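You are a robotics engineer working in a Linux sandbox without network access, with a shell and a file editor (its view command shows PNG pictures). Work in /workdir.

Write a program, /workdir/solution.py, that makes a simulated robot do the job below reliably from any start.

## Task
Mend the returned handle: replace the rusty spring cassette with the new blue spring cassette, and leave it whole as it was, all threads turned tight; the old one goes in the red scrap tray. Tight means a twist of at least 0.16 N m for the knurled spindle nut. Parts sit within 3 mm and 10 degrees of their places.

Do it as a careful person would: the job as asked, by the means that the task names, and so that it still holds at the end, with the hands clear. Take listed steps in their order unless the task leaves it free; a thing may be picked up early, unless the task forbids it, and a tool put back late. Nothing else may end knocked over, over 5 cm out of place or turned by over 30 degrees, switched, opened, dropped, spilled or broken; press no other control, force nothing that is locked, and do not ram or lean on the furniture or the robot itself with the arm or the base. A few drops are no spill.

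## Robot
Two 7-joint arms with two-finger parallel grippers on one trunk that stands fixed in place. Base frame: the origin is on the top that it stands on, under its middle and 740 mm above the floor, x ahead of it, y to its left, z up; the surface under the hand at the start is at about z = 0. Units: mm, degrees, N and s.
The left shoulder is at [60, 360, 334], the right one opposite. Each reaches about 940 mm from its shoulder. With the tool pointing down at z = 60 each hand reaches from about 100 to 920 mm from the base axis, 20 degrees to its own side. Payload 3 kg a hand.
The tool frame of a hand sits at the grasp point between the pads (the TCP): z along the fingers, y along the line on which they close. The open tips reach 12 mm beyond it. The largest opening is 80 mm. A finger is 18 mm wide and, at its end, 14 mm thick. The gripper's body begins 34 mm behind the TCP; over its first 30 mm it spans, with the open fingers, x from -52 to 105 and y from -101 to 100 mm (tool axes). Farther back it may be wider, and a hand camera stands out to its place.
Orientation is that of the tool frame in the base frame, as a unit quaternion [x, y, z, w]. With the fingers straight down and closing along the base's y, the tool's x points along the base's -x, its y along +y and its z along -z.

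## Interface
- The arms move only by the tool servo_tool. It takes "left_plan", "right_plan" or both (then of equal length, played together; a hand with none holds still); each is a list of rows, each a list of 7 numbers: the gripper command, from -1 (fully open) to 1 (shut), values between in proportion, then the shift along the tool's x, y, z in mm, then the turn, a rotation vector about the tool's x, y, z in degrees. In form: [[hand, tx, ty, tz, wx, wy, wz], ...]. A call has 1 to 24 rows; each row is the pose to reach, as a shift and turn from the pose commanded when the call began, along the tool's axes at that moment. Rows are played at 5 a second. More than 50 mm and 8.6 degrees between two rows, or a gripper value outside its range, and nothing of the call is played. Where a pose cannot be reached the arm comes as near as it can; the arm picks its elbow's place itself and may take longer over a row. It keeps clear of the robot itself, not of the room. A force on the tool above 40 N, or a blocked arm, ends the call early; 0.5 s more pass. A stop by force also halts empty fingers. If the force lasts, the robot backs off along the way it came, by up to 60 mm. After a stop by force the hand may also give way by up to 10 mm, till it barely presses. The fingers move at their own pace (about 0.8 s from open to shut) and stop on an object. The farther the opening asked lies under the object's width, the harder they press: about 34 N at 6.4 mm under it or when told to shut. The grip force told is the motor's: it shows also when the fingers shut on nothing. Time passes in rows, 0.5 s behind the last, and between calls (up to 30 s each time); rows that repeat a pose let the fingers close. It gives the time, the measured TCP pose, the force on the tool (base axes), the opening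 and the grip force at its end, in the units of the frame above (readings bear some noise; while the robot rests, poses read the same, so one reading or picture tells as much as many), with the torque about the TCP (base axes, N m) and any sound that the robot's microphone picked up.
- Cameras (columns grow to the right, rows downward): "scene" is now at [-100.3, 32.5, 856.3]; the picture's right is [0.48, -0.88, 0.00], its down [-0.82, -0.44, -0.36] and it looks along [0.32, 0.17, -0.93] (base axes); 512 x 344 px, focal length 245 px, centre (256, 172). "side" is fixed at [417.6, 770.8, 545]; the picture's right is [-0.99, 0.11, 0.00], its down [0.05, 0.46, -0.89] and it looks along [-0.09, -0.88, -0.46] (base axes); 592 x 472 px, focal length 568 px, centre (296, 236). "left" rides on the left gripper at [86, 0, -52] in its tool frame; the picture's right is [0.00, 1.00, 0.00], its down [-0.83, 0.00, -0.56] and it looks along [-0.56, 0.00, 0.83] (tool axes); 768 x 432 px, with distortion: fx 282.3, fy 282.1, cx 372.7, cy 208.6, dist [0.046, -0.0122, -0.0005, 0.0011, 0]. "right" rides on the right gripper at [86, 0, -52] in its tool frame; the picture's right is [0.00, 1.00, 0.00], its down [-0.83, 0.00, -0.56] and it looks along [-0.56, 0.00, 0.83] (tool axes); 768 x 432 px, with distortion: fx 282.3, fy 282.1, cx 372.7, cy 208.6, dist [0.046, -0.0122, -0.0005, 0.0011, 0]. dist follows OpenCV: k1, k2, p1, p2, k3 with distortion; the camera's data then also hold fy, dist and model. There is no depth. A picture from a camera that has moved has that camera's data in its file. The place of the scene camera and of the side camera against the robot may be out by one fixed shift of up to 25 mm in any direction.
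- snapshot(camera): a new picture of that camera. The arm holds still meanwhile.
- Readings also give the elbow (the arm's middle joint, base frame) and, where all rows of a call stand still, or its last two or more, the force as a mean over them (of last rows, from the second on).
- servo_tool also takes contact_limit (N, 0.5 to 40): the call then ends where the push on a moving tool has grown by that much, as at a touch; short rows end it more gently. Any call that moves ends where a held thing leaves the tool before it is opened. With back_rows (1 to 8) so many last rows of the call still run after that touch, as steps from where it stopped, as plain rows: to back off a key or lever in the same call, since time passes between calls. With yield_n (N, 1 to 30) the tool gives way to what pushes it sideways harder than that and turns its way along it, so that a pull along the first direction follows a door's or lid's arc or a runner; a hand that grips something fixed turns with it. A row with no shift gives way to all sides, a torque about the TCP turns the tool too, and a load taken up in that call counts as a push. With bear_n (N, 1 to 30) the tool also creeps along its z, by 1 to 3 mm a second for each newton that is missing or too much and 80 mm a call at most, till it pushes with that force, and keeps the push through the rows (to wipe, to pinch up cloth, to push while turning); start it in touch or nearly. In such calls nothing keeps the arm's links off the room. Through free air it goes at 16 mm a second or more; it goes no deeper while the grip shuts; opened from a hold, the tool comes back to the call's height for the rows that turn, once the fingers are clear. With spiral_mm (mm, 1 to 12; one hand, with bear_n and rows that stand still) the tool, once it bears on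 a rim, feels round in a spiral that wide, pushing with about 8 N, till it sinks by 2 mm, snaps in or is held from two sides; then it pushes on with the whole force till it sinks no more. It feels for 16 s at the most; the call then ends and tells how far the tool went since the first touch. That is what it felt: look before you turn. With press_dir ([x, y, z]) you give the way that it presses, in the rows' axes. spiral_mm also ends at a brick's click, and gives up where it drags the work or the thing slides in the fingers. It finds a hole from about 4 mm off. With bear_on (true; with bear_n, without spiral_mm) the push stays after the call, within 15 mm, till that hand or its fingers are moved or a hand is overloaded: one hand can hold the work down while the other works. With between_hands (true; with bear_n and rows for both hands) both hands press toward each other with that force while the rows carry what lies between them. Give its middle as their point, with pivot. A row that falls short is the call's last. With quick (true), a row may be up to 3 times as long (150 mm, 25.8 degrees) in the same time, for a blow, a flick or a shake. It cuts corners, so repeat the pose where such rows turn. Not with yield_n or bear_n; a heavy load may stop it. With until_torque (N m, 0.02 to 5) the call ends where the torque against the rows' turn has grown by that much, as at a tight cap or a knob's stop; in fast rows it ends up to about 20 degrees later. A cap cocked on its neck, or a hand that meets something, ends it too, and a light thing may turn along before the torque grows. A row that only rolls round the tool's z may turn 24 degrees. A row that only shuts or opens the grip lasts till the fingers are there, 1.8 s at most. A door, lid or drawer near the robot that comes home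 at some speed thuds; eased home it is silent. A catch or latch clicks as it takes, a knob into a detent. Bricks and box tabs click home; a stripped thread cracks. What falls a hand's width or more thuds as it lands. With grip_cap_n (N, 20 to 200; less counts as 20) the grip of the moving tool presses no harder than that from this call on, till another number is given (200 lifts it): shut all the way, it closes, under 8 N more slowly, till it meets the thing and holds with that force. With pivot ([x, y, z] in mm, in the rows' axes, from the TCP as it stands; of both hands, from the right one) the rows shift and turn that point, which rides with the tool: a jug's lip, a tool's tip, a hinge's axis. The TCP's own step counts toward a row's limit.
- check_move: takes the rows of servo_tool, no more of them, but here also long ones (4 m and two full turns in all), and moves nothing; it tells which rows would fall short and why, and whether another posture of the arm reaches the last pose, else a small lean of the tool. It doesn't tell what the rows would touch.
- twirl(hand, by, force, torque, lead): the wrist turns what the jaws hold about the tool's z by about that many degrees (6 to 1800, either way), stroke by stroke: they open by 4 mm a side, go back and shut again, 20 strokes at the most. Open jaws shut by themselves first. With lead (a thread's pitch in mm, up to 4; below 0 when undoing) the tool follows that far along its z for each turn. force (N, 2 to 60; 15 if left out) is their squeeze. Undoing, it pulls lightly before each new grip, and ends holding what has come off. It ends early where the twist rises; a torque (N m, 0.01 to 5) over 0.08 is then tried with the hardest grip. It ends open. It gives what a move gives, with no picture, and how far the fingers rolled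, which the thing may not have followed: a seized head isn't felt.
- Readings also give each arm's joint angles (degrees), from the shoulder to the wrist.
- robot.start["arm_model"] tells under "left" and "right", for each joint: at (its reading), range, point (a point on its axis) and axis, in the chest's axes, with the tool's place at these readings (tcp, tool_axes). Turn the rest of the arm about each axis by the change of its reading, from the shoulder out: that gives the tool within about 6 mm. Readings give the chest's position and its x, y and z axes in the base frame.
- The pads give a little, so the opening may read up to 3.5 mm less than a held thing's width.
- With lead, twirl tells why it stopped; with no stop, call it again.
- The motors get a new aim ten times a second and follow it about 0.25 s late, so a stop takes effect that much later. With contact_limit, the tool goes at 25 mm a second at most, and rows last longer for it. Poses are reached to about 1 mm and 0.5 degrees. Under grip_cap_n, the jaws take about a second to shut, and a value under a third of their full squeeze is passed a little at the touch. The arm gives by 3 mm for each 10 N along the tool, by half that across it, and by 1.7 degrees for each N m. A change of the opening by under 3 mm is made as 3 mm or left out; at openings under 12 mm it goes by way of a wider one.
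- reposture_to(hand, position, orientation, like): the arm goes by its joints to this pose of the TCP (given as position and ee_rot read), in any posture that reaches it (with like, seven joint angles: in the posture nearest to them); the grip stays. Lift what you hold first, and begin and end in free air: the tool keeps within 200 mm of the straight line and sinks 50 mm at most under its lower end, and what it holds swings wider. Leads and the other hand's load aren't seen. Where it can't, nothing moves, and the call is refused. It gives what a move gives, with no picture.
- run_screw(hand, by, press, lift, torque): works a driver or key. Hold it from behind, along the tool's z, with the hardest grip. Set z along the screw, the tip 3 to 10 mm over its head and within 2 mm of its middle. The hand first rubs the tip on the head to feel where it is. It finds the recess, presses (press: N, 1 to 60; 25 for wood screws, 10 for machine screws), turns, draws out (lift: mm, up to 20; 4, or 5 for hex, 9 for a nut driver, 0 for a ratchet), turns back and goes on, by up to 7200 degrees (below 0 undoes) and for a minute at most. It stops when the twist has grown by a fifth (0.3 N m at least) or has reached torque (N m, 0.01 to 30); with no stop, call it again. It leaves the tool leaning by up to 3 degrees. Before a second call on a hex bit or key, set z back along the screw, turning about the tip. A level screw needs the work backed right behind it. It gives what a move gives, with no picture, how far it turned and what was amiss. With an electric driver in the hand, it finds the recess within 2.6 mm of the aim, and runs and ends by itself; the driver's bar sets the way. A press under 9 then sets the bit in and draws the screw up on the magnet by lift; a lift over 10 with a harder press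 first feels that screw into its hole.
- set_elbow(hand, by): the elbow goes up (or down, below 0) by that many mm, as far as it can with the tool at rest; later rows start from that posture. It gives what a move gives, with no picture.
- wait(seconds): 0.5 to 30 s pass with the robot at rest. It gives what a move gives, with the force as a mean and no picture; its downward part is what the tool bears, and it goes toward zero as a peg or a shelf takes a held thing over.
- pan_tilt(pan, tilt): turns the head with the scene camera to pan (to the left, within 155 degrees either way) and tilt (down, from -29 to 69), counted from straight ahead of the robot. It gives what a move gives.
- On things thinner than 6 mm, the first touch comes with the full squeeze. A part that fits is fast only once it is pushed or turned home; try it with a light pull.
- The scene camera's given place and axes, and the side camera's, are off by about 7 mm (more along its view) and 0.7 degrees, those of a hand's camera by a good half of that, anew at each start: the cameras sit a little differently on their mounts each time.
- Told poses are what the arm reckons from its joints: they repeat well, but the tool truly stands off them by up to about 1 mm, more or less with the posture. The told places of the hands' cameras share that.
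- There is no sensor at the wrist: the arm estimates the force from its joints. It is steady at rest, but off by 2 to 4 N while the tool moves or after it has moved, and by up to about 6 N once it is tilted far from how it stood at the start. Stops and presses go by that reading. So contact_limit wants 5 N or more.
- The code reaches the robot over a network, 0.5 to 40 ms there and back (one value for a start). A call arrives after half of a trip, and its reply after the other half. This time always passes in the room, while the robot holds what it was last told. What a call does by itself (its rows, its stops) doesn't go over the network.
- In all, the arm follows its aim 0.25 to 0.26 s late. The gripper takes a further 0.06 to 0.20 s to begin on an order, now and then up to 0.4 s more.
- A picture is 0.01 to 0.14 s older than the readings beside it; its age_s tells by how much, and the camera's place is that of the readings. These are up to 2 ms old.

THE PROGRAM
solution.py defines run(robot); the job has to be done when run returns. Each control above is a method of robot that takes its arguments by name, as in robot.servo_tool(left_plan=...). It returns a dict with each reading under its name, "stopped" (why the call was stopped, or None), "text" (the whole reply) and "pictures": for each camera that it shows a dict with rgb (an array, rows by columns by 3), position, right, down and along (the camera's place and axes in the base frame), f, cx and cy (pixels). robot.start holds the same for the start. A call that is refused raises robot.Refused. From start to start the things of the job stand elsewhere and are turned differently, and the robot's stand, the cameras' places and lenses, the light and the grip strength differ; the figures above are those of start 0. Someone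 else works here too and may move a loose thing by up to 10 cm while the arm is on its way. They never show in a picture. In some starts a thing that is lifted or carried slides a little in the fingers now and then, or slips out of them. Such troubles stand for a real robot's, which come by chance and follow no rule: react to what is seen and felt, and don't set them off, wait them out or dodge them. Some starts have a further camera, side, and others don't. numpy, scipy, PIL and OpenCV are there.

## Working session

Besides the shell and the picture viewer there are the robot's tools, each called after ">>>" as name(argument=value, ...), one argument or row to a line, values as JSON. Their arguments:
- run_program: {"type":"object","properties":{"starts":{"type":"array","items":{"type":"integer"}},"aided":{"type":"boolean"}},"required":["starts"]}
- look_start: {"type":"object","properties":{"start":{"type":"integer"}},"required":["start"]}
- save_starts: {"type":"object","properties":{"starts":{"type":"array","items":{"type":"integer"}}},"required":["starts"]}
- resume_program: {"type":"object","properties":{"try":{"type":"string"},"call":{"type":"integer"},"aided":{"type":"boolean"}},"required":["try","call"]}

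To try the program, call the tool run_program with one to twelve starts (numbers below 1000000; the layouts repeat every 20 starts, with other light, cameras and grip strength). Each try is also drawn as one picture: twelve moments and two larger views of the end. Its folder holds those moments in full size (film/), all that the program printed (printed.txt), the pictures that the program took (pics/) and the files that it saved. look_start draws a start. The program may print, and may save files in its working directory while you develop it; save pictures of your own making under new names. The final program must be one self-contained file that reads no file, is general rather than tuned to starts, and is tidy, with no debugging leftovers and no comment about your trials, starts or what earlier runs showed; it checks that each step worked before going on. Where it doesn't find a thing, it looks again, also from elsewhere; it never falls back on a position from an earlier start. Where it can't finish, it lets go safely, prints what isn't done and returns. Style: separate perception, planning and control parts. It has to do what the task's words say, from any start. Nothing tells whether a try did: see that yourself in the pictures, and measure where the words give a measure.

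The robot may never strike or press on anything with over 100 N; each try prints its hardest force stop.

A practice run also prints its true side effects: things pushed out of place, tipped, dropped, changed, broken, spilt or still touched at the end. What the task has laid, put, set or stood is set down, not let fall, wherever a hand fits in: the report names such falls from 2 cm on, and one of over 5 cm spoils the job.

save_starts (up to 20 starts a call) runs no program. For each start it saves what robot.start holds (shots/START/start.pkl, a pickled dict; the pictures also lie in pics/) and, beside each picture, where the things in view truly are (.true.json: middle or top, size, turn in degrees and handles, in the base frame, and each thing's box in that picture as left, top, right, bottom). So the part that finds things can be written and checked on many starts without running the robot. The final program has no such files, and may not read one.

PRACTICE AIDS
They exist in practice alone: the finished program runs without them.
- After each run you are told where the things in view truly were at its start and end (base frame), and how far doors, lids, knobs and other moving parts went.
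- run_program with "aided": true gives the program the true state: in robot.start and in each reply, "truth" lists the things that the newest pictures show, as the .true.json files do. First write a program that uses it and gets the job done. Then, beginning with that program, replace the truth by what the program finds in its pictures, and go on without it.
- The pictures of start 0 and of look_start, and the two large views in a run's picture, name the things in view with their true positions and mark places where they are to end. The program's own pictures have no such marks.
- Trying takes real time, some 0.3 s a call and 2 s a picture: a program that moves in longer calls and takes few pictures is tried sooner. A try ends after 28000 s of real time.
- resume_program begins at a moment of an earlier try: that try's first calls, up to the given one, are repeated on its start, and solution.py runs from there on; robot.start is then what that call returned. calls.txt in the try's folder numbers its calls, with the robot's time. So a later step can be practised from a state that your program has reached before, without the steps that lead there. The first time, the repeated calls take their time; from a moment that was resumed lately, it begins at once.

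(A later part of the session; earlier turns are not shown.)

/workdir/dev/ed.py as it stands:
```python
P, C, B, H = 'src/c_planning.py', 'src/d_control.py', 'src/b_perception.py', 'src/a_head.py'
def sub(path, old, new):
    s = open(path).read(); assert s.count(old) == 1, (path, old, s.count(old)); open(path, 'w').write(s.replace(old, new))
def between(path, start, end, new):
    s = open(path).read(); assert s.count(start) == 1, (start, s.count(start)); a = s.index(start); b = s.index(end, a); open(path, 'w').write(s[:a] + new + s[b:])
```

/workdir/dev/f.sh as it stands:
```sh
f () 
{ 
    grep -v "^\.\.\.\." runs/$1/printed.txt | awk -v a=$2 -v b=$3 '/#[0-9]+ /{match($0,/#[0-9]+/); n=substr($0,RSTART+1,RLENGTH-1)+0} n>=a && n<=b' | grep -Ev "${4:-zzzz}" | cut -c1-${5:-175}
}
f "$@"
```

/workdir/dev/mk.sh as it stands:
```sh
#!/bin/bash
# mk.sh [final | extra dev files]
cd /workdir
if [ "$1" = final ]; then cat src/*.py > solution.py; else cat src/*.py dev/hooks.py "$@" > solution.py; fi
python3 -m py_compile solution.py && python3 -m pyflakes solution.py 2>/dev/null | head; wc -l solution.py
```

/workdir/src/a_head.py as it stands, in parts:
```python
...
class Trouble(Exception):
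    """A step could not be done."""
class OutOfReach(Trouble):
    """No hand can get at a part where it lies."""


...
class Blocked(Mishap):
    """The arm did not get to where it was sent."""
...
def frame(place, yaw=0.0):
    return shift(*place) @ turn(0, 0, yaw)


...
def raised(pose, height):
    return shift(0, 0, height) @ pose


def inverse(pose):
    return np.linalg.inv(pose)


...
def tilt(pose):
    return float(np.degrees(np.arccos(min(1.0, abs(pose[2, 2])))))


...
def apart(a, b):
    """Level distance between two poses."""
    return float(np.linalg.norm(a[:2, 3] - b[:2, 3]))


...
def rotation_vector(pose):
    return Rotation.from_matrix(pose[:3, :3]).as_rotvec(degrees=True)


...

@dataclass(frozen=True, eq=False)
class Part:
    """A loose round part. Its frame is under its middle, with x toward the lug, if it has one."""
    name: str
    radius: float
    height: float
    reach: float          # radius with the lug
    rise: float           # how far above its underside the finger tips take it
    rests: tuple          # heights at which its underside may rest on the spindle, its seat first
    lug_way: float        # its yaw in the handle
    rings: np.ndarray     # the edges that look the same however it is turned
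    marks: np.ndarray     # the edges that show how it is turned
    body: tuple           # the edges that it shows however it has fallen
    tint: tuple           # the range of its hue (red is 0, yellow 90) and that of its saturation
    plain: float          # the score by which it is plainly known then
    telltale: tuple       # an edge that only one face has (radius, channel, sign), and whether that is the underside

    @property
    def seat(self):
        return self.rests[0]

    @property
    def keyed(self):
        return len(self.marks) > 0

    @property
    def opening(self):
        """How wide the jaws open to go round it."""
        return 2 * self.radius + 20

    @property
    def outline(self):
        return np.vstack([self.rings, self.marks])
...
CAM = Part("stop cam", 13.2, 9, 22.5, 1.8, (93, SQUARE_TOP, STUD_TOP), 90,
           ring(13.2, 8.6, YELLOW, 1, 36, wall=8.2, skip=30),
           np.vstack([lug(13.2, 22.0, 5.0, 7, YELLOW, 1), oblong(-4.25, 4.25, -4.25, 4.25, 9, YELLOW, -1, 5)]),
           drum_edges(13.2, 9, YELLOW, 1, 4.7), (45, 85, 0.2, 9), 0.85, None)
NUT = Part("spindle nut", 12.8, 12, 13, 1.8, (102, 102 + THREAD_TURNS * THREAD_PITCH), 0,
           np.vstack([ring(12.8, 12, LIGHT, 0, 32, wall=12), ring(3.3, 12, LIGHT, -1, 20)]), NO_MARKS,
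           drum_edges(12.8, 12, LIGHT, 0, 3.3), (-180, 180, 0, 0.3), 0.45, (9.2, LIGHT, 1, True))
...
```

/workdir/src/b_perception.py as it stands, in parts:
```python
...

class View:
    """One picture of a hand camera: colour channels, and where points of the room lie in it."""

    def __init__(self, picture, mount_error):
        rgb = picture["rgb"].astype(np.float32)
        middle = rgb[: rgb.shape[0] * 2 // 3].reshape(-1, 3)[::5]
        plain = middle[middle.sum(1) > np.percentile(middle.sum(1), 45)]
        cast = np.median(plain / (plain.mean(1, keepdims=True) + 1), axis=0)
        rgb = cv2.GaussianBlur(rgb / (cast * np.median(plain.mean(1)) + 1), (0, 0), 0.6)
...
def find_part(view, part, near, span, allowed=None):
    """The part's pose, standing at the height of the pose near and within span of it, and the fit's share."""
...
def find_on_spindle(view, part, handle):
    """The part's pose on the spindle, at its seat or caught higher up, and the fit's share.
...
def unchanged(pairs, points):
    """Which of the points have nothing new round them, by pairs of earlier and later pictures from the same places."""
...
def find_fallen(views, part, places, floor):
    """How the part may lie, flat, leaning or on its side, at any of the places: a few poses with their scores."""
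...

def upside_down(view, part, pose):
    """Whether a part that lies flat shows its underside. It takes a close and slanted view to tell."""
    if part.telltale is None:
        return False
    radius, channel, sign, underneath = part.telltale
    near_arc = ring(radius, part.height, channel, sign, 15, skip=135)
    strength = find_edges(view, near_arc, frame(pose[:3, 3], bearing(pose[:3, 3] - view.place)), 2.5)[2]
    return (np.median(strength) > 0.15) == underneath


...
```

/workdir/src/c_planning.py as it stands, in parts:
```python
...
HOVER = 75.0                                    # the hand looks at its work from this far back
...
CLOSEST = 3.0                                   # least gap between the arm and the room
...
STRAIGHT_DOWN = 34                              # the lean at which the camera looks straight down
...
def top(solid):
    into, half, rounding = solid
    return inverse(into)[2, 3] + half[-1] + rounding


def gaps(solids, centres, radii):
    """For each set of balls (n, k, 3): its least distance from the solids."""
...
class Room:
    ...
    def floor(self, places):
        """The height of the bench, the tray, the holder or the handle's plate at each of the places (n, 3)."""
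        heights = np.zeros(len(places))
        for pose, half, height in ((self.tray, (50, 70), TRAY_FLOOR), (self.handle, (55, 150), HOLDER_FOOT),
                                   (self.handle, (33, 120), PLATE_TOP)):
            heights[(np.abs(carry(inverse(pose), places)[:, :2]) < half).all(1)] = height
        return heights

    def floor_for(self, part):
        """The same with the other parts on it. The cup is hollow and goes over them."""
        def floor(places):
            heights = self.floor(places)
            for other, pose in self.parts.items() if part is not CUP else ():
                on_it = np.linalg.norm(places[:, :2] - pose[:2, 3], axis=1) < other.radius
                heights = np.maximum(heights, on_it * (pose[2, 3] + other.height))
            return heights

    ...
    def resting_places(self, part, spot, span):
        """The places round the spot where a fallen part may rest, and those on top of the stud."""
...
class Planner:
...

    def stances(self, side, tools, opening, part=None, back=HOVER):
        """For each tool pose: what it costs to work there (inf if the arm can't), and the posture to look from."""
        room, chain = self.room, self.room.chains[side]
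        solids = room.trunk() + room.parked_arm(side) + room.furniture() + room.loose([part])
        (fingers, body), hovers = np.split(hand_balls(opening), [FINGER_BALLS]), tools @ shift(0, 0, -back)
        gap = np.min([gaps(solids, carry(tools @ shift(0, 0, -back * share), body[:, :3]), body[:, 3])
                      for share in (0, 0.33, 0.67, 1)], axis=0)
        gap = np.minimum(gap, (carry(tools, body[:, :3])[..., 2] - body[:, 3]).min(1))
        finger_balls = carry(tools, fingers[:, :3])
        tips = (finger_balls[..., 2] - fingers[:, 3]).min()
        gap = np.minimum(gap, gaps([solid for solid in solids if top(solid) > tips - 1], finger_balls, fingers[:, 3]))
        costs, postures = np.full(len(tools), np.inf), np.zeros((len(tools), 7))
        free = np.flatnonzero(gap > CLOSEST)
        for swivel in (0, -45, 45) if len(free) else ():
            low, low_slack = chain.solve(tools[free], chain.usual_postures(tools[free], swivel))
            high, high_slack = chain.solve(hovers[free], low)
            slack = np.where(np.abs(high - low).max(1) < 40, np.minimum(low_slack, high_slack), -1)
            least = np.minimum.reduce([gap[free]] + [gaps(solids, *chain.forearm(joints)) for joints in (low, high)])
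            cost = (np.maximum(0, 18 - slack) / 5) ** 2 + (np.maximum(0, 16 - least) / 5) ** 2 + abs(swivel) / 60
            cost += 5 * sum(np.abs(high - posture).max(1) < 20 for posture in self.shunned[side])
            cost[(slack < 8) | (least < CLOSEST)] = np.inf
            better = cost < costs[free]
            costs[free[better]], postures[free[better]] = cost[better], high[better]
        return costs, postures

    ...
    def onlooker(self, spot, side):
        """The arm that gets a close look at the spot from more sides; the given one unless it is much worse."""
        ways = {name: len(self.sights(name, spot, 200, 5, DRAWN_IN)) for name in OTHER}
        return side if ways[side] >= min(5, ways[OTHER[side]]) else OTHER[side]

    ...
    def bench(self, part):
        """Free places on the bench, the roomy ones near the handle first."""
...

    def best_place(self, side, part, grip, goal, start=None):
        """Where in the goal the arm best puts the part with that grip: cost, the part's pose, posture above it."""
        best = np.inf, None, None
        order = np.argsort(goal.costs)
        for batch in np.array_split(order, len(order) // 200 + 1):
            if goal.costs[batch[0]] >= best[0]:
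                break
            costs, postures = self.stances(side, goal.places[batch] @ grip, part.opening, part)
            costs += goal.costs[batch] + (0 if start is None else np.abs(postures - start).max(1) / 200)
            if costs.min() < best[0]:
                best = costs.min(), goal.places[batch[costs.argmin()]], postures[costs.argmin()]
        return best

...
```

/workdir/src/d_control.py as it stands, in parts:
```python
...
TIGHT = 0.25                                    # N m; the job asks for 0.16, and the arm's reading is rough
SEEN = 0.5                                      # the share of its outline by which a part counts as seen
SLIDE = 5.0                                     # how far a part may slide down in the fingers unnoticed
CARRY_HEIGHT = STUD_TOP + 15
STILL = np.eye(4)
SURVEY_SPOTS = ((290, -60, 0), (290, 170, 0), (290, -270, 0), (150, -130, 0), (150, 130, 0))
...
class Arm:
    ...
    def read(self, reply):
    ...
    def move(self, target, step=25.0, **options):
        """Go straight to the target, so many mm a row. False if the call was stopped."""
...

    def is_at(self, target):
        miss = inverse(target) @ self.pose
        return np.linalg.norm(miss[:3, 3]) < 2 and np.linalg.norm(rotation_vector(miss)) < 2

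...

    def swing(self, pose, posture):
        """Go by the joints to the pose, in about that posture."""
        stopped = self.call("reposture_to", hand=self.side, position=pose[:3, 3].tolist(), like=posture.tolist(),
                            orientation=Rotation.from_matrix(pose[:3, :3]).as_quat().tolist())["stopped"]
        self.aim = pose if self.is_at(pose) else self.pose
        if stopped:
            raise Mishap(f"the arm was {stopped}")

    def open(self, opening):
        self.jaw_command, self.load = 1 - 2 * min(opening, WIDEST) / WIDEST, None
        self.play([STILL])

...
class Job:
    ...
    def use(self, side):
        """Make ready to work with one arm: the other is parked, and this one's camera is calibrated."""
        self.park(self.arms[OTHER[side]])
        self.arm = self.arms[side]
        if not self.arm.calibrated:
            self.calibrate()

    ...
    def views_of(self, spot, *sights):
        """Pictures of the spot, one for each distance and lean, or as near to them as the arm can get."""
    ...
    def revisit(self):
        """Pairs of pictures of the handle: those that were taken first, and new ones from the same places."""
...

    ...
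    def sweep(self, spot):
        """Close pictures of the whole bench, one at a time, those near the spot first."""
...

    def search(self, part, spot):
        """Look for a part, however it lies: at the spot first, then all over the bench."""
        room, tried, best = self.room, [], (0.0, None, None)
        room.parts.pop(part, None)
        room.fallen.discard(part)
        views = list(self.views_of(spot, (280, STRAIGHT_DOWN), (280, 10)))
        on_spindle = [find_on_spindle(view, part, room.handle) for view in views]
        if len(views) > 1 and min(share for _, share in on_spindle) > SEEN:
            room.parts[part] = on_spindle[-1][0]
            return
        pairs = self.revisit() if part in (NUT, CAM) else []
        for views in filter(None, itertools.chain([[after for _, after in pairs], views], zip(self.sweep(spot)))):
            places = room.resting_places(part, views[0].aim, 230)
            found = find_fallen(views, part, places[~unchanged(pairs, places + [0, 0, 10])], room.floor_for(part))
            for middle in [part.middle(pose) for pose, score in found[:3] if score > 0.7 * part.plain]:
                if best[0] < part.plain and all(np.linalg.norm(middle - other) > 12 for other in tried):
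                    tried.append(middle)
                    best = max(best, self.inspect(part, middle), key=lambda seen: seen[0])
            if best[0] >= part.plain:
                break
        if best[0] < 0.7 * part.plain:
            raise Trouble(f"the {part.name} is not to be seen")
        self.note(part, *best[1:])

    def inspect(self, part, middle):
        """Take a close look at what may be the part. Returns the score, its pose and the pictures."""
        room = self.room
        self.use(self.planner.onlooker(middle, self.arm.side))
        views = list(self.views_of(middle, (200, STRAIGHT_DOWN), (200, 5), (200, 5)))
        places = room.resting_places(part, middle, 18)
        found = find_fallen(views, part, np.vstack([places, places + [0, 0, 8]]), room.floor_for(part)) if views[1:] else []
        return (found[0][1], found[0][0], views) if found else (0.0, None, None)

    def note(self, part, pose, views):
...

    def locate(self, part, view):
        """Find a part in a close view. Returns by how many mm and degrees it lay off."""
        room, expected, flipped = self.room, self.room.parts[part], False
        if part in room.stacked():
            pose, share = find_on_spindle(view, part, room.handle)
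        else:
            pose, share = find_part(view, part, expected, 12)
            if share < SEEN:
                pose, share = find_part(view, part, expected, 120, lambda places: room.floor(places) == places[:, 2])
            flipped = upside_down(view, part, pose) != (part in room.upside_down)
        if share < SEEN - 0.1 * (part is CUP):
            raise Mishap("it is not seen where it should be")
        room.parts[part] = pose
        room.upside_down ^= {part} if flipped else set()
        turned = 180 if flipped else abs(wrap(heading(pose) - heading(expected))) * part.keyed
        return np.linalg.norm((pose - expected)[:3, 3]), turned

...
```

```bash
cd /workdir; python3 - <<'EOF'
exec(open('dev/ed.py').read())
between(C, '    def is_at(self, target):', '    def swing(', '''    def is_at(self, target, within=2.0):
        miss = inverse(target) @ self.pose
        return np.linalg.norm(miss[:3, 3]) < within and np.linalg.norm(rotation_vector(miss)) < 2

    def reach(self, target, **options):
        """Go straight to the target through free air, and see to it that the tool is there."""
        for within in (1.3, 2.0, 2.0):
            unhindered = self.move(target, **options)
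            if self.is_at(target, within if unhindered else 2.0):
                return
            if not unhindered:
                raise Blocked("the hand was stopped on its way")
            self.aim = self.pose
        raise Blocked("the hand fell short of its place")

''')
sub(P, 'def stances(self, side, tools, opening, part=None, back=HOVER):', 'def stances(self, side, tools, opening, part=None, back=HOVER, margin=CLOSEST):')
sub(P, '''        gap = np.minimum(gap, gaps([solid for solid in solids if top(solid) > tips - 1], finger_balls, fingers[:, 3]))
''', '''        beside = [solid for solid in solids if top(solid) > tips + 2 - margin]
        gap = np.minimum(gap, gaps(beside, finger_balls, fingers[:, 3]))
''')
sub(P, 'free = np.flatnonzero(gap > CLOSEST)', 'free = np.flatnonzero(gap > margin)')
sub(P, 'cost[(slack < 8) | (least < CLOSEST)] = np.inf', 'cost[(slack < 5 + margin) | (least < margin)] = np.inf')
sub(P, '''    def best_place(self, side, part, grip, goal, start=None):
        """Where in the goal the arm best puts the part with that grip: cost, the part's pose, posture above it."""
        best = np.inf, None, None
        order = np.argsort(goal.costs)
''', '''    def best_place(self, side, part, grip, goal, start=None):
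        """Where in the goal the arm best puts the part with that grip: cost, the part's pose, posture above it.

        With a posture to start from, the part is in the hand already, a little off the plan; then less room will do.
        """
        best, order, margin = (np.inf, None, None), np.argsort(goal.costs), CLOSEST if start is None else 1.0
''')
sub(P, 'costs, postures = self.stances(side, goal.places[batch] @ grip, part.opening, part)', 'costs, postures = self.stances(side, goal.places[batch] @ grip, part.opening, part, margin=margin)')
EOF
dev/mk.sh; dev/f.sh 034_start24 60 260 "repos|servo|look" 190 | head -60
```

```text
1942 solution.py
The stop cam: it has slipped out of the fingers. Trying again.
  spindle stop cam (300.3 -19.7 93.0 y-94.8 t0.0) dz 0.0 share 0.39 TRUE [302.0, -80.0, 85.0] y-51.0 t0
  spindle stop cam (300.3 -19.7 93.0 y-69.8 t0.0) dz 0.0 share 0.39 TRUE [302.0, -80.0, 85.0] y-51.0 t0
  UNCHANGED 0.70 foot 0.46 plate 0.34 [([302.0, -80.0, 85.0], '20/4,14/2,18/9,20/1,8/2', False), ([301.0, 34.0, 86.0], '21/8,19/9,17/9,22/8,12/10', False)]
  fallen stop cam 5 0.84 (305 -83 85) t0 b0 | 0.84 (305 -83 85) t0 b0 | 0.20 (300 47 85) t0 b0 TRUE [302.0, -80.0, 85.0] y-51.0 t0
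  INSPECT stop cam 3 0.81 (305 -83 86) t9 b16 | 0.80 (305 -83 86) t9 b11 TRUE [302.0, -80.0, 85.0] y-51.0 t0
  UNCHANGED 0.63 foot 0.45 plate 0.35 [([302.0, -80.0, 85.0], '20/4,14/2,18/9,20/1,8/2', False), ([301.0, 34.0, 86.0], '21/8,19/9,17/9,22/8,12/10', False)]
  fallen stop cam 2 0.91 (306 -82 90) t16 b90 | 0.62 (300 50 94) t67 b96 | 0.62 (300 50 94) t66 b95 TRUE [302.0, -80.0, 85.0] y-51.0 t0
  INSPECT stop cam 3 0.47 (301 55 93) t90 b77 TRUE [302.0, -80.0, 85.0] y-51.0 t0
  UNCHANGED 0.62 foot 0.45 plate 0.34 [([302.0, -80.0, 85.0], '20/4,14/2,18/9,20/1,8/2', False), ([301.0, 34.0, 86.0], '21/8,19/9,17/9,22/8,12/10', False)]
  fallen stop cam 1 0.97 (305 -84 85) t0 b0 | 0.82 (305 -75 93) t90 b61 | 0.56 (303 16 94) t58 b94 TRUE [302.0, -80.0, 85.0] y-51.0 t0
  INSPECT stop cam 3 0.76 (305 -83 86) t8 b-46 | 0.76 (305 -83 86) t8 b-47 TRUE [302.0, -80.0, 85.0] y-51.0 t0
  UNCHANGED 0.65 foot 0.44 plate 0.36 [([301.0, 34.0, 86.0], '21/8,19/9,17/9,22/8,12/10', False)]
  fallen stop cam 1 0.74 (304 55 93) t90 b71 | 0.74 (304 55 93) t90 b89 | 0.61 (303 53 86) t6 b87 
  UNCHANGED 0.50 foot 0.47 plate 0.35 [([302.0, -80.0, 85.0], '20/4,14/2,18/9,20/1,8/2', False), ([301.0, 34.0, 86.0], '21/8,19/9,17/9,22/8,12/10', False)]
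  fallen stop cam 1 0.95 (342 70 21) t49 b8 | 0.85 (297 -72 94) t83 b47 | 0.81 (359 -97 14) t58 b25 TRUE [302.0, -80.0, 85.0] y-51.0 t0
  INSPECT stop cam 3 0.27 (322 55 98) t37 b-159 TRUE [302.0, -80.0, 85.0] y-51.0 t0
  INSPECT stop cam 3  TRUE [302.0, -80.0, 85.0] y-51.0 t0
  UNCHANGED 0.38 foot 0.28 plate 0.20 [([302.0, -80.0, 85.0], '20/4,14/2,18/9,20/1,8/2', False), ([301.0, 34.0, 86.0], '21/8,19/9,17/9,22/8,12/10', False)]
  fallen stop cam 1 0.96 (306 -82 85) t0 b0 | 0.96 (306 -82 85) t0 b0 | 0.85 (299 -86 92) t7 b85 TRUE [302.0, -80.0, 85.0] y-51.0 t0
  UNCHANGED 0.33 foot 0.40 plate 0.26 [([302.0, -80.0, 85.0], '20/4,14/2,18/9,20/1,8/2', False)]
  fallen stop cam 1 0.84 (303 -80 85) t0 b0 | 0.84 (303 -80 85) t0 b0 | 0.71 (304 -92 93) t90 b-103 TRUE [302.0, -80.0, 85.0] y-51.0 t0
  INSPECT stop cam 3 0.88 (305 -84 85) t0 b0 | 0.88 (305 -84 85) t0 b0 TRUE [302.0, -80.0, 85.0] y-51.0 t0
  find stop cam 3 (305.0 -82.9 80.0 y132.3 t0.0) share 0.92 TRUE [302.0, -80.0, 85.0] y-51.0 t0
  leg stop cam ('left', '(305.0 -82.9 93.8 y-92.7 t0.0)', 'aside 0', 'relay', 'cost 6.0') 9.9s
  find stop cam 12 (305.0 -83.0 80.0 y129.7 t0.0) share 0.72 TRUE [302.0, -80.0, 85.0] y-51.0 t0
The stop cam: it has slipped out of the fingers. Trying again.
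  spindle stop cam (300.3 -19.7 93.0 y-86.1 t0.0) dz 0.0 share 0.32 TRUE [300.0, -80.0, 85.0] y-59.0 t0
  spindle stop cam (300.3 -19.7 93.0 y-69.4 t0.0) dz 0.0 share 0.41 TRUE [300.0, -80.0, 85.0] y-59.0 t0
  UNCHANGED 0.70 foot 0.49 plate 0.35 [([300.0, -80.0, 85.0], '18/4,14/2,17/9,19/1,11/2', False), ([301.0, 34.0, 86.0], '21/8,19/9,16/9,22/8,13/10', False)]
  fallen stop cam 5 0.85 (304 -83 85) t0 b0 | 0.85 (303 -83 85) t0 b0 | 0.15 (301 55 93) t90 b76 TRUE [300.0, -80.0, 85.0] y-59.0 t0
  INSPECT stop cam 3 0.73 (302 -83 85) t0 b0 | 0.73 (302 -83 85) t0 b0 TRUE [300.0, -80.0, 85.0] y-59.0 t0
  UNCHANGED 0.63 foot 0.48 plate 0.34 [([300.0, -80.0, 85.0], '18/4,14/2,17/9,19/1,11/2', False), ([301.0, 34.0, 86.0], '21/8,19/9,16/9,22/8,13/10', False)]
  fallen stop cam 2 0.89 (304 -84 85) t0 b0 | 0.89 (304 -84 85) t0 b0 | 0.61 (301 49 94) t65 b99 TRUE [300.0, -80.0, 85.0] y-59.0 t0
  INSPECT stop cam 3 0.46 (301 55 93) t90 b-104 | 0.46 (301 55 93) t90 b77 TRUE [300.0, -80.0, 85.0] y-59.0 t0
  UNCHANGED 0.63 foot 0.49 plate 0.36 [([300.0, -80.0, 85.0], '18/4,14/2,17/9,19/1,11/2', False), ([301.0, 34.0, 86.0], '21/8,19/9,16/9,22/8,13/10', False)]
  fallen stop cam 1 0.98 (302 -84 85) t0 b0 | 0.98 (302 -84 85) t0 b0 | 0.53 (303 17 94) t58 b96 TRUE [300.0, -80.0, 85.0] y-59.0 t0
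  UNCHANGED 0.65 foot 0.48 plate 0.36 [([300.0, -80.0, 85.0], '18/4,14/2,17/9,19/1,11/2', False), ([301.0, 34.0, 86.0], '21/8,19/9,16/9,22/8,13/10', False)]
  fallen stop cam 1 0.79 (304 55 93) t90 b89 | 0.59 (303 53 86) t8 b73 | 0.44 (306 -40 107) t87 b-174 TRUE [300.0, -80.0, 85.0] y-59.0 t0
  UNCHANGED 0.50 foot 0.48 plate 0.33 [([300.0, -80.0, 85.0], '18/4,14/2,17/9,19/1,11/2', False), ([301.0, 34.0, 86.0], '21/8,19/9,16/9,22/8,13/10', False)]
  fallen stop cam 1 0.95 (342 70 21) t50 b-1 | 0.91 (305 -81 85) t0 b0 | 0.75 (355 -92 21) t54 b22 TRUE [300.0, -80.0, 85.0] y-59.0 t0
  INSPECT stop cam 3 0.15 (326 58 93) t90 b100 TRUE [300.0, -80.0, 85.0] y-59.0 t0
  INSPECT stop cam 3  TRUE [300.0, -80.0, 85.0] y-59.0 t0
  UNCHANGED 0.38 foot 0.26 plate 0.22 [([300.0, -80.0, 85.0], '18/4,14/2,17/9,19/1,11/2', False), ([301.0, 34.0, 86.0], '21/8,19/9,16/9,22/8,13/10', False)]
  fallen stop cam 1 0.97 (303 -82 85) t0 b0 | 0.97 (303 -82 85) t0 b0 | 0.80 (357 -30 14) t53 b61 TRUE [300.0, -80.0, 85.0] y-59.0 t0
  INSPECT stop cam 3  TRUE [300.0, -80.0, 85.0] y-59.0 t0
  UNCHANGED 0.33 foot 0.39 plate 0.24 []
  fallen stop cam 1  
  calibrate 5 [ 4.89  3.68 -2.58 -0.2  -0.19 -0.18] (300.3 -19.7 0.0 y0.5 t0.0) -> (300.2 -18.8 0.0 y-0.2 t0.0) share 0.74
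  UNCHANGED 0.59 foot 0.54 plate 0.39 [([300.0, -80.0, 85.0], '18/4,14/2,17/9,19/1,11/2', False), ([301.0, 34.0, 86.0], '21/8,19/9,16/9,22/8,13/10', False)]
  fallen stop cam 1 0.86 (346 18 21) t90 b158 | 0.86 (346 18 21) t90 b158 | 0.74 (289 57 91) t33 b-33 TRUE [300.0, -80.0, 85.0] y-59.0 t0
  INSPECT stop cam 3  TRUE [300.0, -80.0, 85.0] y-59.0 t0
  INSPECT stop cam 3 0.40 (300 56 93) t90 b69 TRUE [300.0, -80.0, 85.0] y-59.0 t0
  UNCHANGED 0.41 foot 0.99 plate 0.97 []
  fallen stop cam 1  
  UNCHANGED 0.09 foot -1.00 plate -1.00 []
  fallen stop cam 1 0.66 (271 -681 14) t55 b-127 | 0.66 (271 -682 13) t55 b-125 | 0.61 (271 -682 13) t50 b-127 
  INSPECT stop cam 3  
```

```bash
cd /workdir; dev/f.sh 034_start24 260 413 "repos|look|servo[1-5] " 150 | head -70
```

```text
  UNCHANGED 0.06 foot -1.00 plate -1.00 []
  fallen stop cam 1 1.00 (252 707 14) t73 b-178 | 0.72 (252 725 14) t80 b-170 | 0.69 (138 696 13) t48 b103 
  INSPECT stop cam 3  
  INSPECT stop cam 3  
  INSPECT stop cam 3  
  find stop cam 3 (303.2 -82.9 80.0 y124.5 t0.0) share 0.54 
  leg stop cam ('left', '(303.2 -82.9 93.8 y-85.5 t0.0)', 'aside 0', 'direct', 'cost 8.1') 9.0s
  find stop cam 12 (303.1 -82.6 80.0 y122.2 t0.0) share 0.66 TRUE [300.0, -80.0, 85.0] y-59.0 t0
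   #300 663s l servo9 contac=10 (303.8 -82.4 94.0 y-87.7 t0.2) f[-1,0,0] op46.2/0  
   #302 667s l servo8  (303.5 -81.7 138.7 y-87.7 t0.2) f[0,1,-2] op25.8/30  
   #304 672s l servo16 contac=6 (301.6 -77.6 93.9 y-119.2 t0.1) f[-2,1,-1] op25.8/30 row16 TOUCH 
  find stop cam 12 (302.0 -77.8 80.0 y92.3 t0.0) share 0.73 TRUE [301.0, -74.0, 85.0] y-89.0 t0
Done: take off the stop cam
  leg rusty spr ('left', '(300.3 -24.2 98.8 y-89.5 t30.0)', 'aside 0', 'direct', 'cost 4.6') 1.7s
  spindle rusty spr (300.3 -19.7 80.0 y-89.9 t0.0) dz 0.0 share 0.88 TRUE [300.0, -22.0, 87.0] y-90.0 t0
   #312 684s l servo9 contac=10 (300.4 -24.3 98.9 y-90.1 t29.9) f[-1,0,-1] op57.8/0  
   #314 687s l servo8  (300.2 -24.4 143.8 y-90.0 t29.8) f[-3,-1,-3] op36.6/30  
  find_tray (291.0 260.2 0.0 y0.4 t0.0)
   #320 696s l servo16 contac=6 (305.8 254.2 23.7 y-0.6 t30.0) f[-1,-1,1] op36.4/30 row16 TOUCH 
  find rusty spr 12 (301.8 255.0 4.0 y1.7 t0.0) share 0.84 TRUE [303.0, 254.0, 11.0] y2.0 t0
  find_tray (291.1 261.3 0.0 y0.6 t0.0)
Done: put the rusty cassette in the scrap tray
  leg blue spri ('left', '(347.5 -229.3 15.5 y144.3 t0.0)', 'aside 0', 'direct', 'cost 0.1') 0.1s
  find blue spri 12 (353.9 -225.1 0.0 y160.6 t0.0) share 0.93 TRUE [351.0, -225.0, 7.0] y161.0 t0
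  find blue spri 12 (353.8 -225.0 0.0 y160.4 t0.0) share 0.91 TRUE [351.0, -225.0, 7.0] y161.0 t0
   #333 711s l servo8 contac=10 (354.3 -224.8 15.3 y145.4 t0.2) f[0,1,-1] op57.3/0  
   #338 723s l servo24 contac=7 (299.9 -19.7 95.2 y-104.5 t0.1) f[-1,2,-1] op36.6/30 row24 TOUCH 
  spindle blue spri (300.3 -19.7 80.0 y-90.9 t0.0) dz 0.0 share 0.83 TRUE [300.0, -23.0, 87.0] y-90.0 t0
Done: fit the blue cassette
  leg stop cam ('left', '(302.0 -77.8 93.8 y-87.7 t0.0)', 'aside 0', 'direct', 'cost 0.0') 0.1s
  find stop cam 12 (301.9 -77.9 80.0 y91.4 t0.0) share 0.76 TRUE [301.0, -74.0, 85.0] y-89.0 t0
   #348 734s l servo9 contac=10 (301.8 -78.3 93.0 y-88.5 t0.2) f[-1,0,0] op46.6/0  
   #350 737s l servo8  (301.8 -78.1 138.4 y-88.5 t0.2) f[0,0,-2] op25.8/30  
   #352 743s l servo18 contac=7 (300.5 -20.3 106.0 y-89.7 t0.2) f[0,1,2] op25.8/30 row18 TOUCH 
  spindle stop cam (300.3 -19.7 93.0 y90.7 t0.0) dz 0.0 share 0.68 TRUE [300.0, -16.0, 98.0] y-90.0 t0
Done: fit the stop cam
  leg spindle n ('left', '(301.1 34.0 93.8 y-89.5 t0.0)', 'aside 0', 'direct', 'cost 0.0') 0.1s
  find spindle n 12 (301.3 34.7 80.0 y-119.5 t0.0) share 0.67 TRUE [301.0, 34.0, 86.0] y167.0 t0
   #362 753s l servo8 contac=10 (301.1 34.1 93.8 y-89.2 t0.2) f[0,1,0] op46.8/0  
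   #364 756s l servo8  (301.0 34.4 138.5 y-89.2 t0.1) f[-1,1,-2] op24.7/30  
   #366 760s l servo13 contac=6 (300.2 -20.2 121.6 y-89.2 t0.2) f[0,0,1] op24.7/30 row13 TOUCH 
   #367 811s l twirl by=720 force=15 lead=1 (300.2 -19.7 118.9 y-89.8 t0.9) q[36,8,20,147,-7,27,-27] f[0,0,-1] op38.8/0 fingers rolled: 720.0 | stroke
   #369 854s l twirl by=720 force=15 lead=1 (300.0 -19.6 116.2 y89.4 t0.3) q[-10,19,63,146,-35,30,-188] f[1,1,-1] op38.8/0 fingers rolled: 720.0 | str
   #371 905s l twirl by=720 force=15 lead=1 (299.9 -20.1 114.3 y88.8 t0.5) q[-13,23,66,144,-41,33,-184] f[0,0,-2] op39.3/0 fingers rolled: 720.0 | str
   #373 934s l twirl by=720 force=15 lead=1 (299.7 -20.2 114.1 y-111.6 t0.0) q[16,11,39,147,-16,26,-43] f[0,2,-1] op40.0/0 fingers rolled: 22.0 | stro
   #377 939s l servo6 until_=0.25 (300.4 -20.4 115.8 y-84.5 t0.2) f[2,0,-1] op25.2/30 row2 the torque grew by the amount asked 
   #381 944s l servo6 until_=0.25 (299.9 -20.2 116.2 y-131.8 t0.1) f[2,0,0] op24.7/30  
   #383 947s l servo7  (300.1 -20.2 116.1 y-83.9 t0.3) f[2,0,0] op35.7/0  
   #385 950s l servo6 until_=0.25 (300.1 -20.1 116.1 y-109.6 t0.2) f[0,-2,-2] op24.8/30 row5 the torque grew by the amount asked 
   #389 956s l servo6 until_=0.25 (300.1 -20.0 115.9 y-107.5 t0.2) f[1,1,-2] op24.7/30 row5 the torque grew by the amount asked 
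  spindle spindle n (300.3 -19.7 102.0 y0.5 t0.0) dz 0.0 share 0.96 TRUE [300.0, -20.0, 108.0] y179.0 t0
Done: fit the nut and turn it tight
  leg dust cup ('left', '(140.6 -79.0 28.0 y-0.0 t0.0)', 'aside 0', 'direct', 'cost 0.0') 0.1s
  find dust cup 12 (141.2 -79.3 0.0 y-30.0 t0.0) share 0.74 TRUE [140.0, -80.0, 20.0] y-120.0 t0
   #399 969s l servo9 contac=10 (141.2 -79.3 27.9 y-0.1 t0.1) f[-1,0,-1] op75.7/0  
   #404 979s l servo23 contac=8 (299.6 -20.6 110.0 y15.4 t0.2) f[0,2,1] op55.1/28 row23 TOUCH 
   #405 982s l servo10 bear_n=30 (300.4 -19.8 108.2 y15.3 t0.3) f[-6,11,29] op55.1/29 heard: snap 
  spindle dust cup (300.3 -19.7 80.0 y0.5 t0.0) dz 0.0 share 0.67 TRUE [300.0, -20.0, 100.0] y-109.0 t0
Done: press on the dust cup
```

```bash
cd /workdir; python3 - <<'EOF'
exec(open('dev/ed.py').read())
between(C, '    def search(self, part, spot):', '    def locate(self, part, view):', '''    def search(self, part, spot):
        """Look for a part, however it lies: at the spot first, then all over the bench."""
        room, tried, best = self.room, [], Sighting()
        room.parts.pop(part, None)
        room.fallen.discard(part)
        views = list(self.views_of(spot, (280, STRAIGHT_DOWN), (280, 10)))
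        on_spindle = [find_on_spindle(view, part, room.handle) for view in views]
        if len(views) > 1 and min(share for _, share in on_spindle) > SEEN:
            room.parts[part] = on_spindle[-1][0]
            return
        pairs = self.revisit() if part in (NUT, CAM) else []
        for views in filter(None, itertools.chain([[after for _, after in pairs], views], zip(self.sweep(spot)))):
            places = room.resting_places(part, views[0].aim, 230)
            found = find_fallen(views, part, places[~unchanged(pairs, places + [0, 0, 10])], room.floor_for(part))
            for middle in [part.middle(pose) for pose, score in found[:3] if score > 0.7 * part.plain]:
                if best.sureness < 1 and all(np.linalg.norm(middle - other) > 12 for other in tried):
                    tried.append(middle)
                    best = max(best, self.inspect(part, middle), key=lambda sighting: sighting.sureness)
            if best.sureness >= 1:
                break
        if best.sureness < 0.7:
            raise Trouble(f"the {part.name} is not to be seen")
        room.parts[part] = best.pose
        if not best.flat:
            room.fallen.add(part)

    def inspect(self, part, middle):
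        """Take a close look at what may be the part."""
        self.use(self.planner.onlooker(middle, self.arm.side))
        views = list(self.views_of(middle, (200, STRAIGHT_DOWN), (200, 5), (200, 5)))
        return sight_part(views, part, middle, self.room) if len(views) > 1 else Sighting()

''')
sub(B, '''def upside_down(view, part, pose):''', '''@dataclass
class Sighting:
    """How a part that was lost seems to lie. From a sureness of 1 on it is plainly known."""
    sureness: float = 0.0
    pose: np.ndarray = None
    flat: bool = False          # on the spindle or on something else that is known


def sight_part(views, part, near, room):
    """What close views from several sides show of a part near that place."""
    places = room.resting_places(part, near, 18)
    found = find_fallen(views, part, np.vstack([places, places + [0, 0, 8]]), room.floor_for(part))
    if not found:
        return Sighting()
    pose, sureness = found[0][0], found[0][1] / part.plain
    if tilt(pose) > 15:
        return Sighting(sureness, pose)
    level = frame(part.middle(pose) - [0, 0, part.height / 2])
    above_floor = level[2, 3] - room.floor(level[None, :3, 3])[0]
    if apart(level, room.handle) < 4:
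        fits = [find_on_spindle(views[-1], part, room.handle)]
    elif abs(above_floor) < 2:
        fits = [find_part(view, part, raised(level, -above_floor), 3) for view in views]
    else:
        return Sighting(sureness, level)
    share = np.median([share for _, share in fits])
    if share > SEEN + 0.15 and sureness > 0.7:
        return Sighting(max(1, sureness), fits[0][0], True)
    return Sighting(sureness, fits[0][0], True) if share > SEEN and tilt(pose) < 1 else Sighting(sureness, level)


def upside_down(view, part, pose):''')
sub(C, '''SEEN = 0.5                                      # the share of its outline by which a part counts as seen
''', '')
sub(B, '''class View:''', '''SEEN = 0.5                                      # the share of its outline by which a part counts as seen


class View:''')
EOF
dev/mk.sh; dev/f.sh 034_start28 80 345 "repos|look|servo|UNCH" 150 | head -50;  dev/f.sh 034_start39 60 200 "repos|look|servo|UNCH" 150 | head -30
```

```text
1961 solution.py
The rusty spring cassette: it has slipped out of the fingers. Trying again.
  spindle rusty spr (249.7 -70.1 80.0 y-0.1 t0.0) dz 0.0 share 0.00 TRUE [203.0, 161.0, 23.0] y-74.0 t90
  spindle rusty spr (249.7 -70.1 80.0 y-110.5 t0.0) dz 0.0 share 0.09 TRUE [203.0, 161.0, 23.0] y-74.0 t90
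  fallen rusty spr 2 0.68 (202 160 23) t90 b8 | 0.55 (200 164 23) t90 b179 | 0.29 (207 151 23) t90 b56 TRUE [203.0, 161.0, 23.0] y-74.0 t90
  calibrate 5 [-3.74 -0.61  1.84  0.22 -0.04 -0.36] (249.7 -70.1 0.0 y-0.1 t0.0) -> (249.6 -70.4 0.0 y0.3 t0.0) share 0.74
  INSPECT rusty spr 3 0.42 (201 162 23) t90 b20 | 0.42 (202 162 23) t90 b5 TRUE [203.0, 161.0, 23.0] y-74.0 t90
  fallen rusty spr 1 0.76 (203 160 23) t90 b11 | 0.68 (201 158 21) t38 b165 | 0.64 (201 164 24) t76 b164 TRUE [203.0, 161.0, 23.0] y-74.0 t90
  fallen rusty spr 1 0.71 (203 159 23) t90 b11 | 0.71 (203 159 23) t90 b11 | 0.64 (196 162 23) t51 b171 TRUE [203.0, 161.0, 23.0] y-74.0 t90
  fallen rusty spr 1 0.71 (204 161 24) t66 b11 | 0.66 (204 165 24) t70 b20 | 0.51 (201 150 15) t10 b120 TRUE [203.0, 161.0, 23.0] y-74.0 t90
  fallen rusty spr 1 0.93 (204 159 24) t73 b3 | 0.61 (205 144 24) t77 b-7 | 0.38 (202 173 11) t0 b0 TRUE [203.0, 161.0, 23.0] y-74.0 t90
  INSPECT rusty spr 3 0.56 (203 158 28) t81 b9 | 0.53 (204 155 33) t83 b12 TRUE [203.0, 161.0, 23.0] y-74.0 t90
  fallen rusty spr 1 0.30 (196 713 19) t54 b98 TRUE [203.0, 161.0, 23.0] y-74.0 t90
  fallen rusty spr 1  TRUE [203.0, 161.0, 23.0] y-74.0 t90
  fallen rusty spr 1 0.28 (216 37 27) t90 b26 | 0.17 (224 32 99) t90 b5 TRUE [203.0, 161.0, 23.0] y-74.0 t90
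  fallen rusty spr 1  
  fallen rusty spr 1  
  leg rusty spr ('left', '(203.4 155.3 42.7 y-81.2 t30.0)', 'aside 0', 'righting, to tilt 81', 'cost 14.8') 4.9s
  spindle rusty spr (249.7 -70.1 80.0 y-0.1 t0.0) dz 0.0 share 0.00 TRUE [373.0, 116.0, 17.0] y-150.0 t90
  spindle rusty spr (249.7 -70.1 80.0 y79.9 t0.0) dz 0.0 share 0.00 TRUE [373.0, 116.0, 17.0] y-150.0 t90
  fallen rusty spr 2 0.88 (374 117 19) t90 b121 | 0.19 (390 127 19) t90 b117 | 0.17 (369 122 7) t0 b0 TRUE [373.0, 116.0, 17.0] y-150.0 t90
  INSPECT rusty spr 3 0.87 (374 117 19) t90 b119 | 0.87 (374 117 19) t90 b119 TRUE [373.0, 116.0, 17.0] y-150.0 t90
  leg rusty spr ('left', '(372.1 119.5 23.9 y119.4 t30.0)', 'aside 0', 'righting, to tilt 40', 'cost 5.7') 4.8s
  spindle rusty spr (249.7 -70.1 80.0 y-0.1 t0.0) dz 0.0 share 0.00 TRUE [270.0, -320.0, 7.0] y-104.0 t0
  spindle rusty spr (249.7 -70.1 80.0 y87.1 t0.0) dz 0.0 share 0.16 TRUE [270.0, -320.0, 7.0] y-104.0 t0
  fallen rusty spr 2 0.82 (270 -318 7) t0 b0 | 0.82 (270 -318 7) t0 b0 | 0.82 (270 -318 7) t0 b0 TRUE [270.0, -320.0, 7.0] y-104.0 t0
  INSPECT rusty spr 3 0.85 (270 -318 7) t0 b0 | 0.85 (270 -318 7) t0 b0 TRUE [270.0, -320.0, 7.0] y-104.0 t0
  find rusty spr 3 (269.8 -317.2 0.0 y-104.7 t0.0) share 0.99 TRUE [270.0, -320.0, 7.0] y-104.0 t0
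  leg rusty spr ('left', '(269.8 -317.2 15.5 y-119.7 t0.0)', 'aside 0', 'relay', 'cost 3.6') 18.7s
  find rusty spr 12 (269.9 -317.0 0.0 y-104.7 t0.0) share 0.61 TRUE [270.0, -320.0, 7.0] y-104.0 t0
The rusty spring cassette: it has slipped out of the fingers. Trying again.
  spindle rusty spr (249.7 -70.1 80.0 y48.3 t0.0) dz 0.0 share 0.07 TRUE [268.0, -320.0, 7.0] y-108.0 t0
  spindle rusty spr (249.7 -70.1 80.0 y-120.7 t0.0) dz 0.0 share 0.07 TRUE [268.0, -320.0, 7.0] y-108.0 t0
  fallen rusty spr 2 0.84 (267 -318 8) t3 b-142 | 0.83 (267 -318 7) t2 b-130 | 0.83 (267 -318 7) t3 b-129 TRUE [268.0, -320.0, 7.0] y-108.0 t0
  INSPECT rusty spr 3 0.78 (268 -318 7) t0 b0 | 0.78 (268 -318 7) t0 b0 TRUE [268.0, -320.0, 7.0] y-108.0 t0
  fallen rusty spr 1 0.86 (268 -317 7) t0 b0 | 0.86 (268 -317 7) t0 b0 | 0.53 (274 -314 20) t57 b-148 TRUE [268.0, -320.0, 7.0] y-108.0 t0
  fallen rusty spr 1 0.84 (272 -329 19) t90 b131 | 0.84 (272 -329 19) t90 b-49 | 0.84 (273 -329 19) t90 b131 TRUE [268.0, -320.0, 7.0] y-108.0 t0
  fallen rusty spr 1 0.23 (261 -311 19) t90 b125 | 0.17 (267 -308 19) t90 b62 | 0.15 (258 -322 19) t90 b35 TRUE [268.0, -320.0, 7.0] y-108.0 t0
  fallen rusty spr 1 0.86 (268 -318 7) t0 b0 | 0.86 (268 -318 7) t0 b0 | 0.82 (271 -308 19) t90 b65 TRUE [268.0, -320.0, 7.0] y-108.0 t0
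  INSPECT rusty spr 3 0.80 (268 -318 7) t0 b0 | 0.80 (268 -318 7) t0 b0 TRUE [268.0, -320.0, 7.0] y-108.0 t0
  find rusty spr 3 (268.0 -317.8 0.0 y-108.2 t0.0) share 0.96 TRUE [268.0, -320.0, 7.0] y-108.0 t0
  leg rusty spr ('left', '(269.4 -313.5 18.8 y71.8 t30.0)', 'aside 0', 'direct', 'cost 6.4') 18.0s
  find rusty spr 12 (267.8 -318.1 0.0 y-108.5 t0.0) share 0.84 TRUE [268.0, -320.0, 7.0] y-108.0 t0
  find_tray (240.9 204.5 0.0 y1.7 t0.0)
  find rusty spr 12 (255.1 212.7 4.0 y-173.7 t0.0) share 0.77 TRUE [253.0, 212.0, 11.0] y-174.0 t0
  find_tray (241.2 204.8 0.0 y1.8 t0.0)
Done: put the rusty cassette in the scrap tray
  leg blue spri ('left', '(362.4 -178.6 15.5 y-150.5 t0.0)', 'aside 0', 'direct', 'cost 4.5') 0.1s
  find blue spri 12 (359.0 -180.0 0.0 y11.1 t0.0) share 0.93 TRUE [362.0, -179.0, 7.0] y12.0 t0
  find blue spri 12 (358.8 -180.0 0.0 y11.3 t0.0) share 0.88 TRUE [362.0, -179.0, 7.0] y12.0 t0
  spindle blue spri (249.7 -70.1 80.0 y-89.9 t0.0) dz 0.0 share 0.79 TRUE [250.0, -73.0, 87.0] y-89.0 t0
The stop cam: it has slipped out of the fingers. Trying again.
  spindle stop cam (299.9 30.1 93.0 y93.1 t0.0) dz 0.0 share 0.84 TRUE [300.0, 35.0, 98.0] y-90.0 t0
  spindle stop cam (299.9 30.1 93.0 y90.2 t0.0) dz 0.0 share 0.84 TRUE [300.0, 35.0, 98.0] y-90.0 t0
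  leg stop cam ('right', '(299.9 30.1 106.8 y90.2 t0.0)', 'aside 0', 'direct', 'cost 0.0') 0.1s
  spindle stop cam (299.9 30.1 93.0 y90.2 t0.0) dz 0.0 share 0.57 TRUE [300.0, 35.0, 98.0] y-90.0 t0
  find stop cam 12 (299.9 -27.7 80.0 y89.5 t0.0) share 0.85 TRUE [301.0, -23.0, 85.0] y-90.0 t0
Done: take off the stop cam
  leg rusty spr ('right', '(299.9 30.1 95.5 y90.1 t0.0)', 'aside 0', 'direct', 'cost 0.0') 0.3s
  spindle rusty spr (299.9 30.1 80.0 y-85.6 t0.0) dz 0.0 share 0.73 TRUE [300.0, 28.0, 87.0] y-90.0 t0
  spindle rusty spr (299.9 30.1 80.0 y-88.5 t0.0) dz 0.0 share 0.73 TRUE [300.0, 28.0, 87.0] y-90.0 t0
  find_tray (283.6 310.9 0.0 y0.1 t0.0)
  find rusty spr 12 (288.6 315.7 4.0 y-28.5 t0.0) share 0.74 TRUE [292.0, 314.0, 11.0] y-31.0 t0
  find_tray (288.9 310.6 0.0 y0.2 t0.0)
Done: put the rusty cassette in the scrap tray
  leg blue spri ('left', '(185.7 -145.8 15.5 y-91.1 t0.0)', 'aside 0', 'relay', 'cost 4.7') 4.8s
  calibrate 5 [ 1.27  2.36  3.14  0.25  0.48 -0.48] (299.9 30.1 0.0 y0.1 t0.0) -> (299.7 30.2 0.0 y0.6 t0.0) share 0.78
  find blue spri 12 (182.2 -149.1 0.0 y121.8 t0.0) share 0.91 TRUE [182.0, -147.0, 7.0] y120.0 t0
  find blue spri 12 (182.6 -148.9 0.0 y121.6 t0.0) share 0.93 TRUE [182.0, -147.0, 7.0] y120.0 t0
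  find blue spri 12 (420.0 240.1 0.0 y-179.8 t0.0) share 0.94 TRUE [417.0, 240.0, 7.0] y178.0 t0
  leg blue spri ('right', '(420.0 240.1 15.5 y0.2 t0.0)', 'aside 0', 'direct', 'cost 0.0') 0.1s
  find blue spri 12 (419.8 240.0 0.0 y179.8 t0.0) share 0.89 TRUE [417.0, 240.0, 7.0] y178.0 t0
The blue spring cassette: it has slipped out of the fingers. Trying again.
  spindle blue spri (299.9 30.1 80.0 y-79.8 t0.0) dz 0.0 share 0.09 TRUE [414.0, 231.0, 7.0] y155.0 t0
  spindle blue spri (299.9 30.1 80.0 y-85.1 t0.0) dz 0.0 share 0.06 TRUE [414.0, 231.0, 7.0] y155.0 t0
  fallen blue spri 2 0.95 (415 231 7) t3 b-91 | 0.42 (405 225 19) t90 b37 | 0.37 (407 234 19) t90 b156 TRUE [414.0, 231.0, 7.0] y155.0 t0
  INSPECT blue spri 3 0.90 (416 230 7) t0 b0 | 0.41 (410 234 20) t69 b125 TRUE [414.0, 231.0, 7.0] y155.0 t0
  find blue spri 3 (416.2 230.3 0.0 y156.3 t0.0) share 0.95 TRUE [414.0, 231.0, 7.0] y155.0 t0
  leg blue spri ('right', '(416.2 230.3 15.5 y-8.7 t0.0)', 'aside 0', 'direct', 'cost 0.1') 0.1s
  find blue spri 12 (416.6 230.1 0.0 y155.4 t0.0) share 0.93 TRUE [414.0, 231.0, 7.0] y155.0 t0
  spindle blue spri (299.9 30.1 80.0 y-88.6 t0.0) dz 0.0 share 0.80 TRUE [300.0, 27.0, 87.0] y-88.0 t0
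```

```bash
cd /workdir; python3 - <<'EOF'
exec(open('dev/ed.py').read())
sub(C, '''        if best.sureness < 0.7:
            raise Trouble(f"the {part.name} is not to be seen")
        room.parts[part] = best.pose
        if not best.flat:
            room.fallen.add(part)
''', '''        if best.sureness < 0.45:
            raise Trouble(f"the {part.name} is not to be seen")
        room.parts[part] = best.pose
        if not best.flat:
            room.fallen.add(part)
        if best.sureness < 0.7:
            raise OutOfReach(f"the {part.name} is not seen well enough to be taken")
''')
sub(H, '"""No hand can get at a part where it lies."""', '"""A part can\'t be taken from where it lies."""')
EOF
dev/mk.sh
```

```text
1963 solution.py
```

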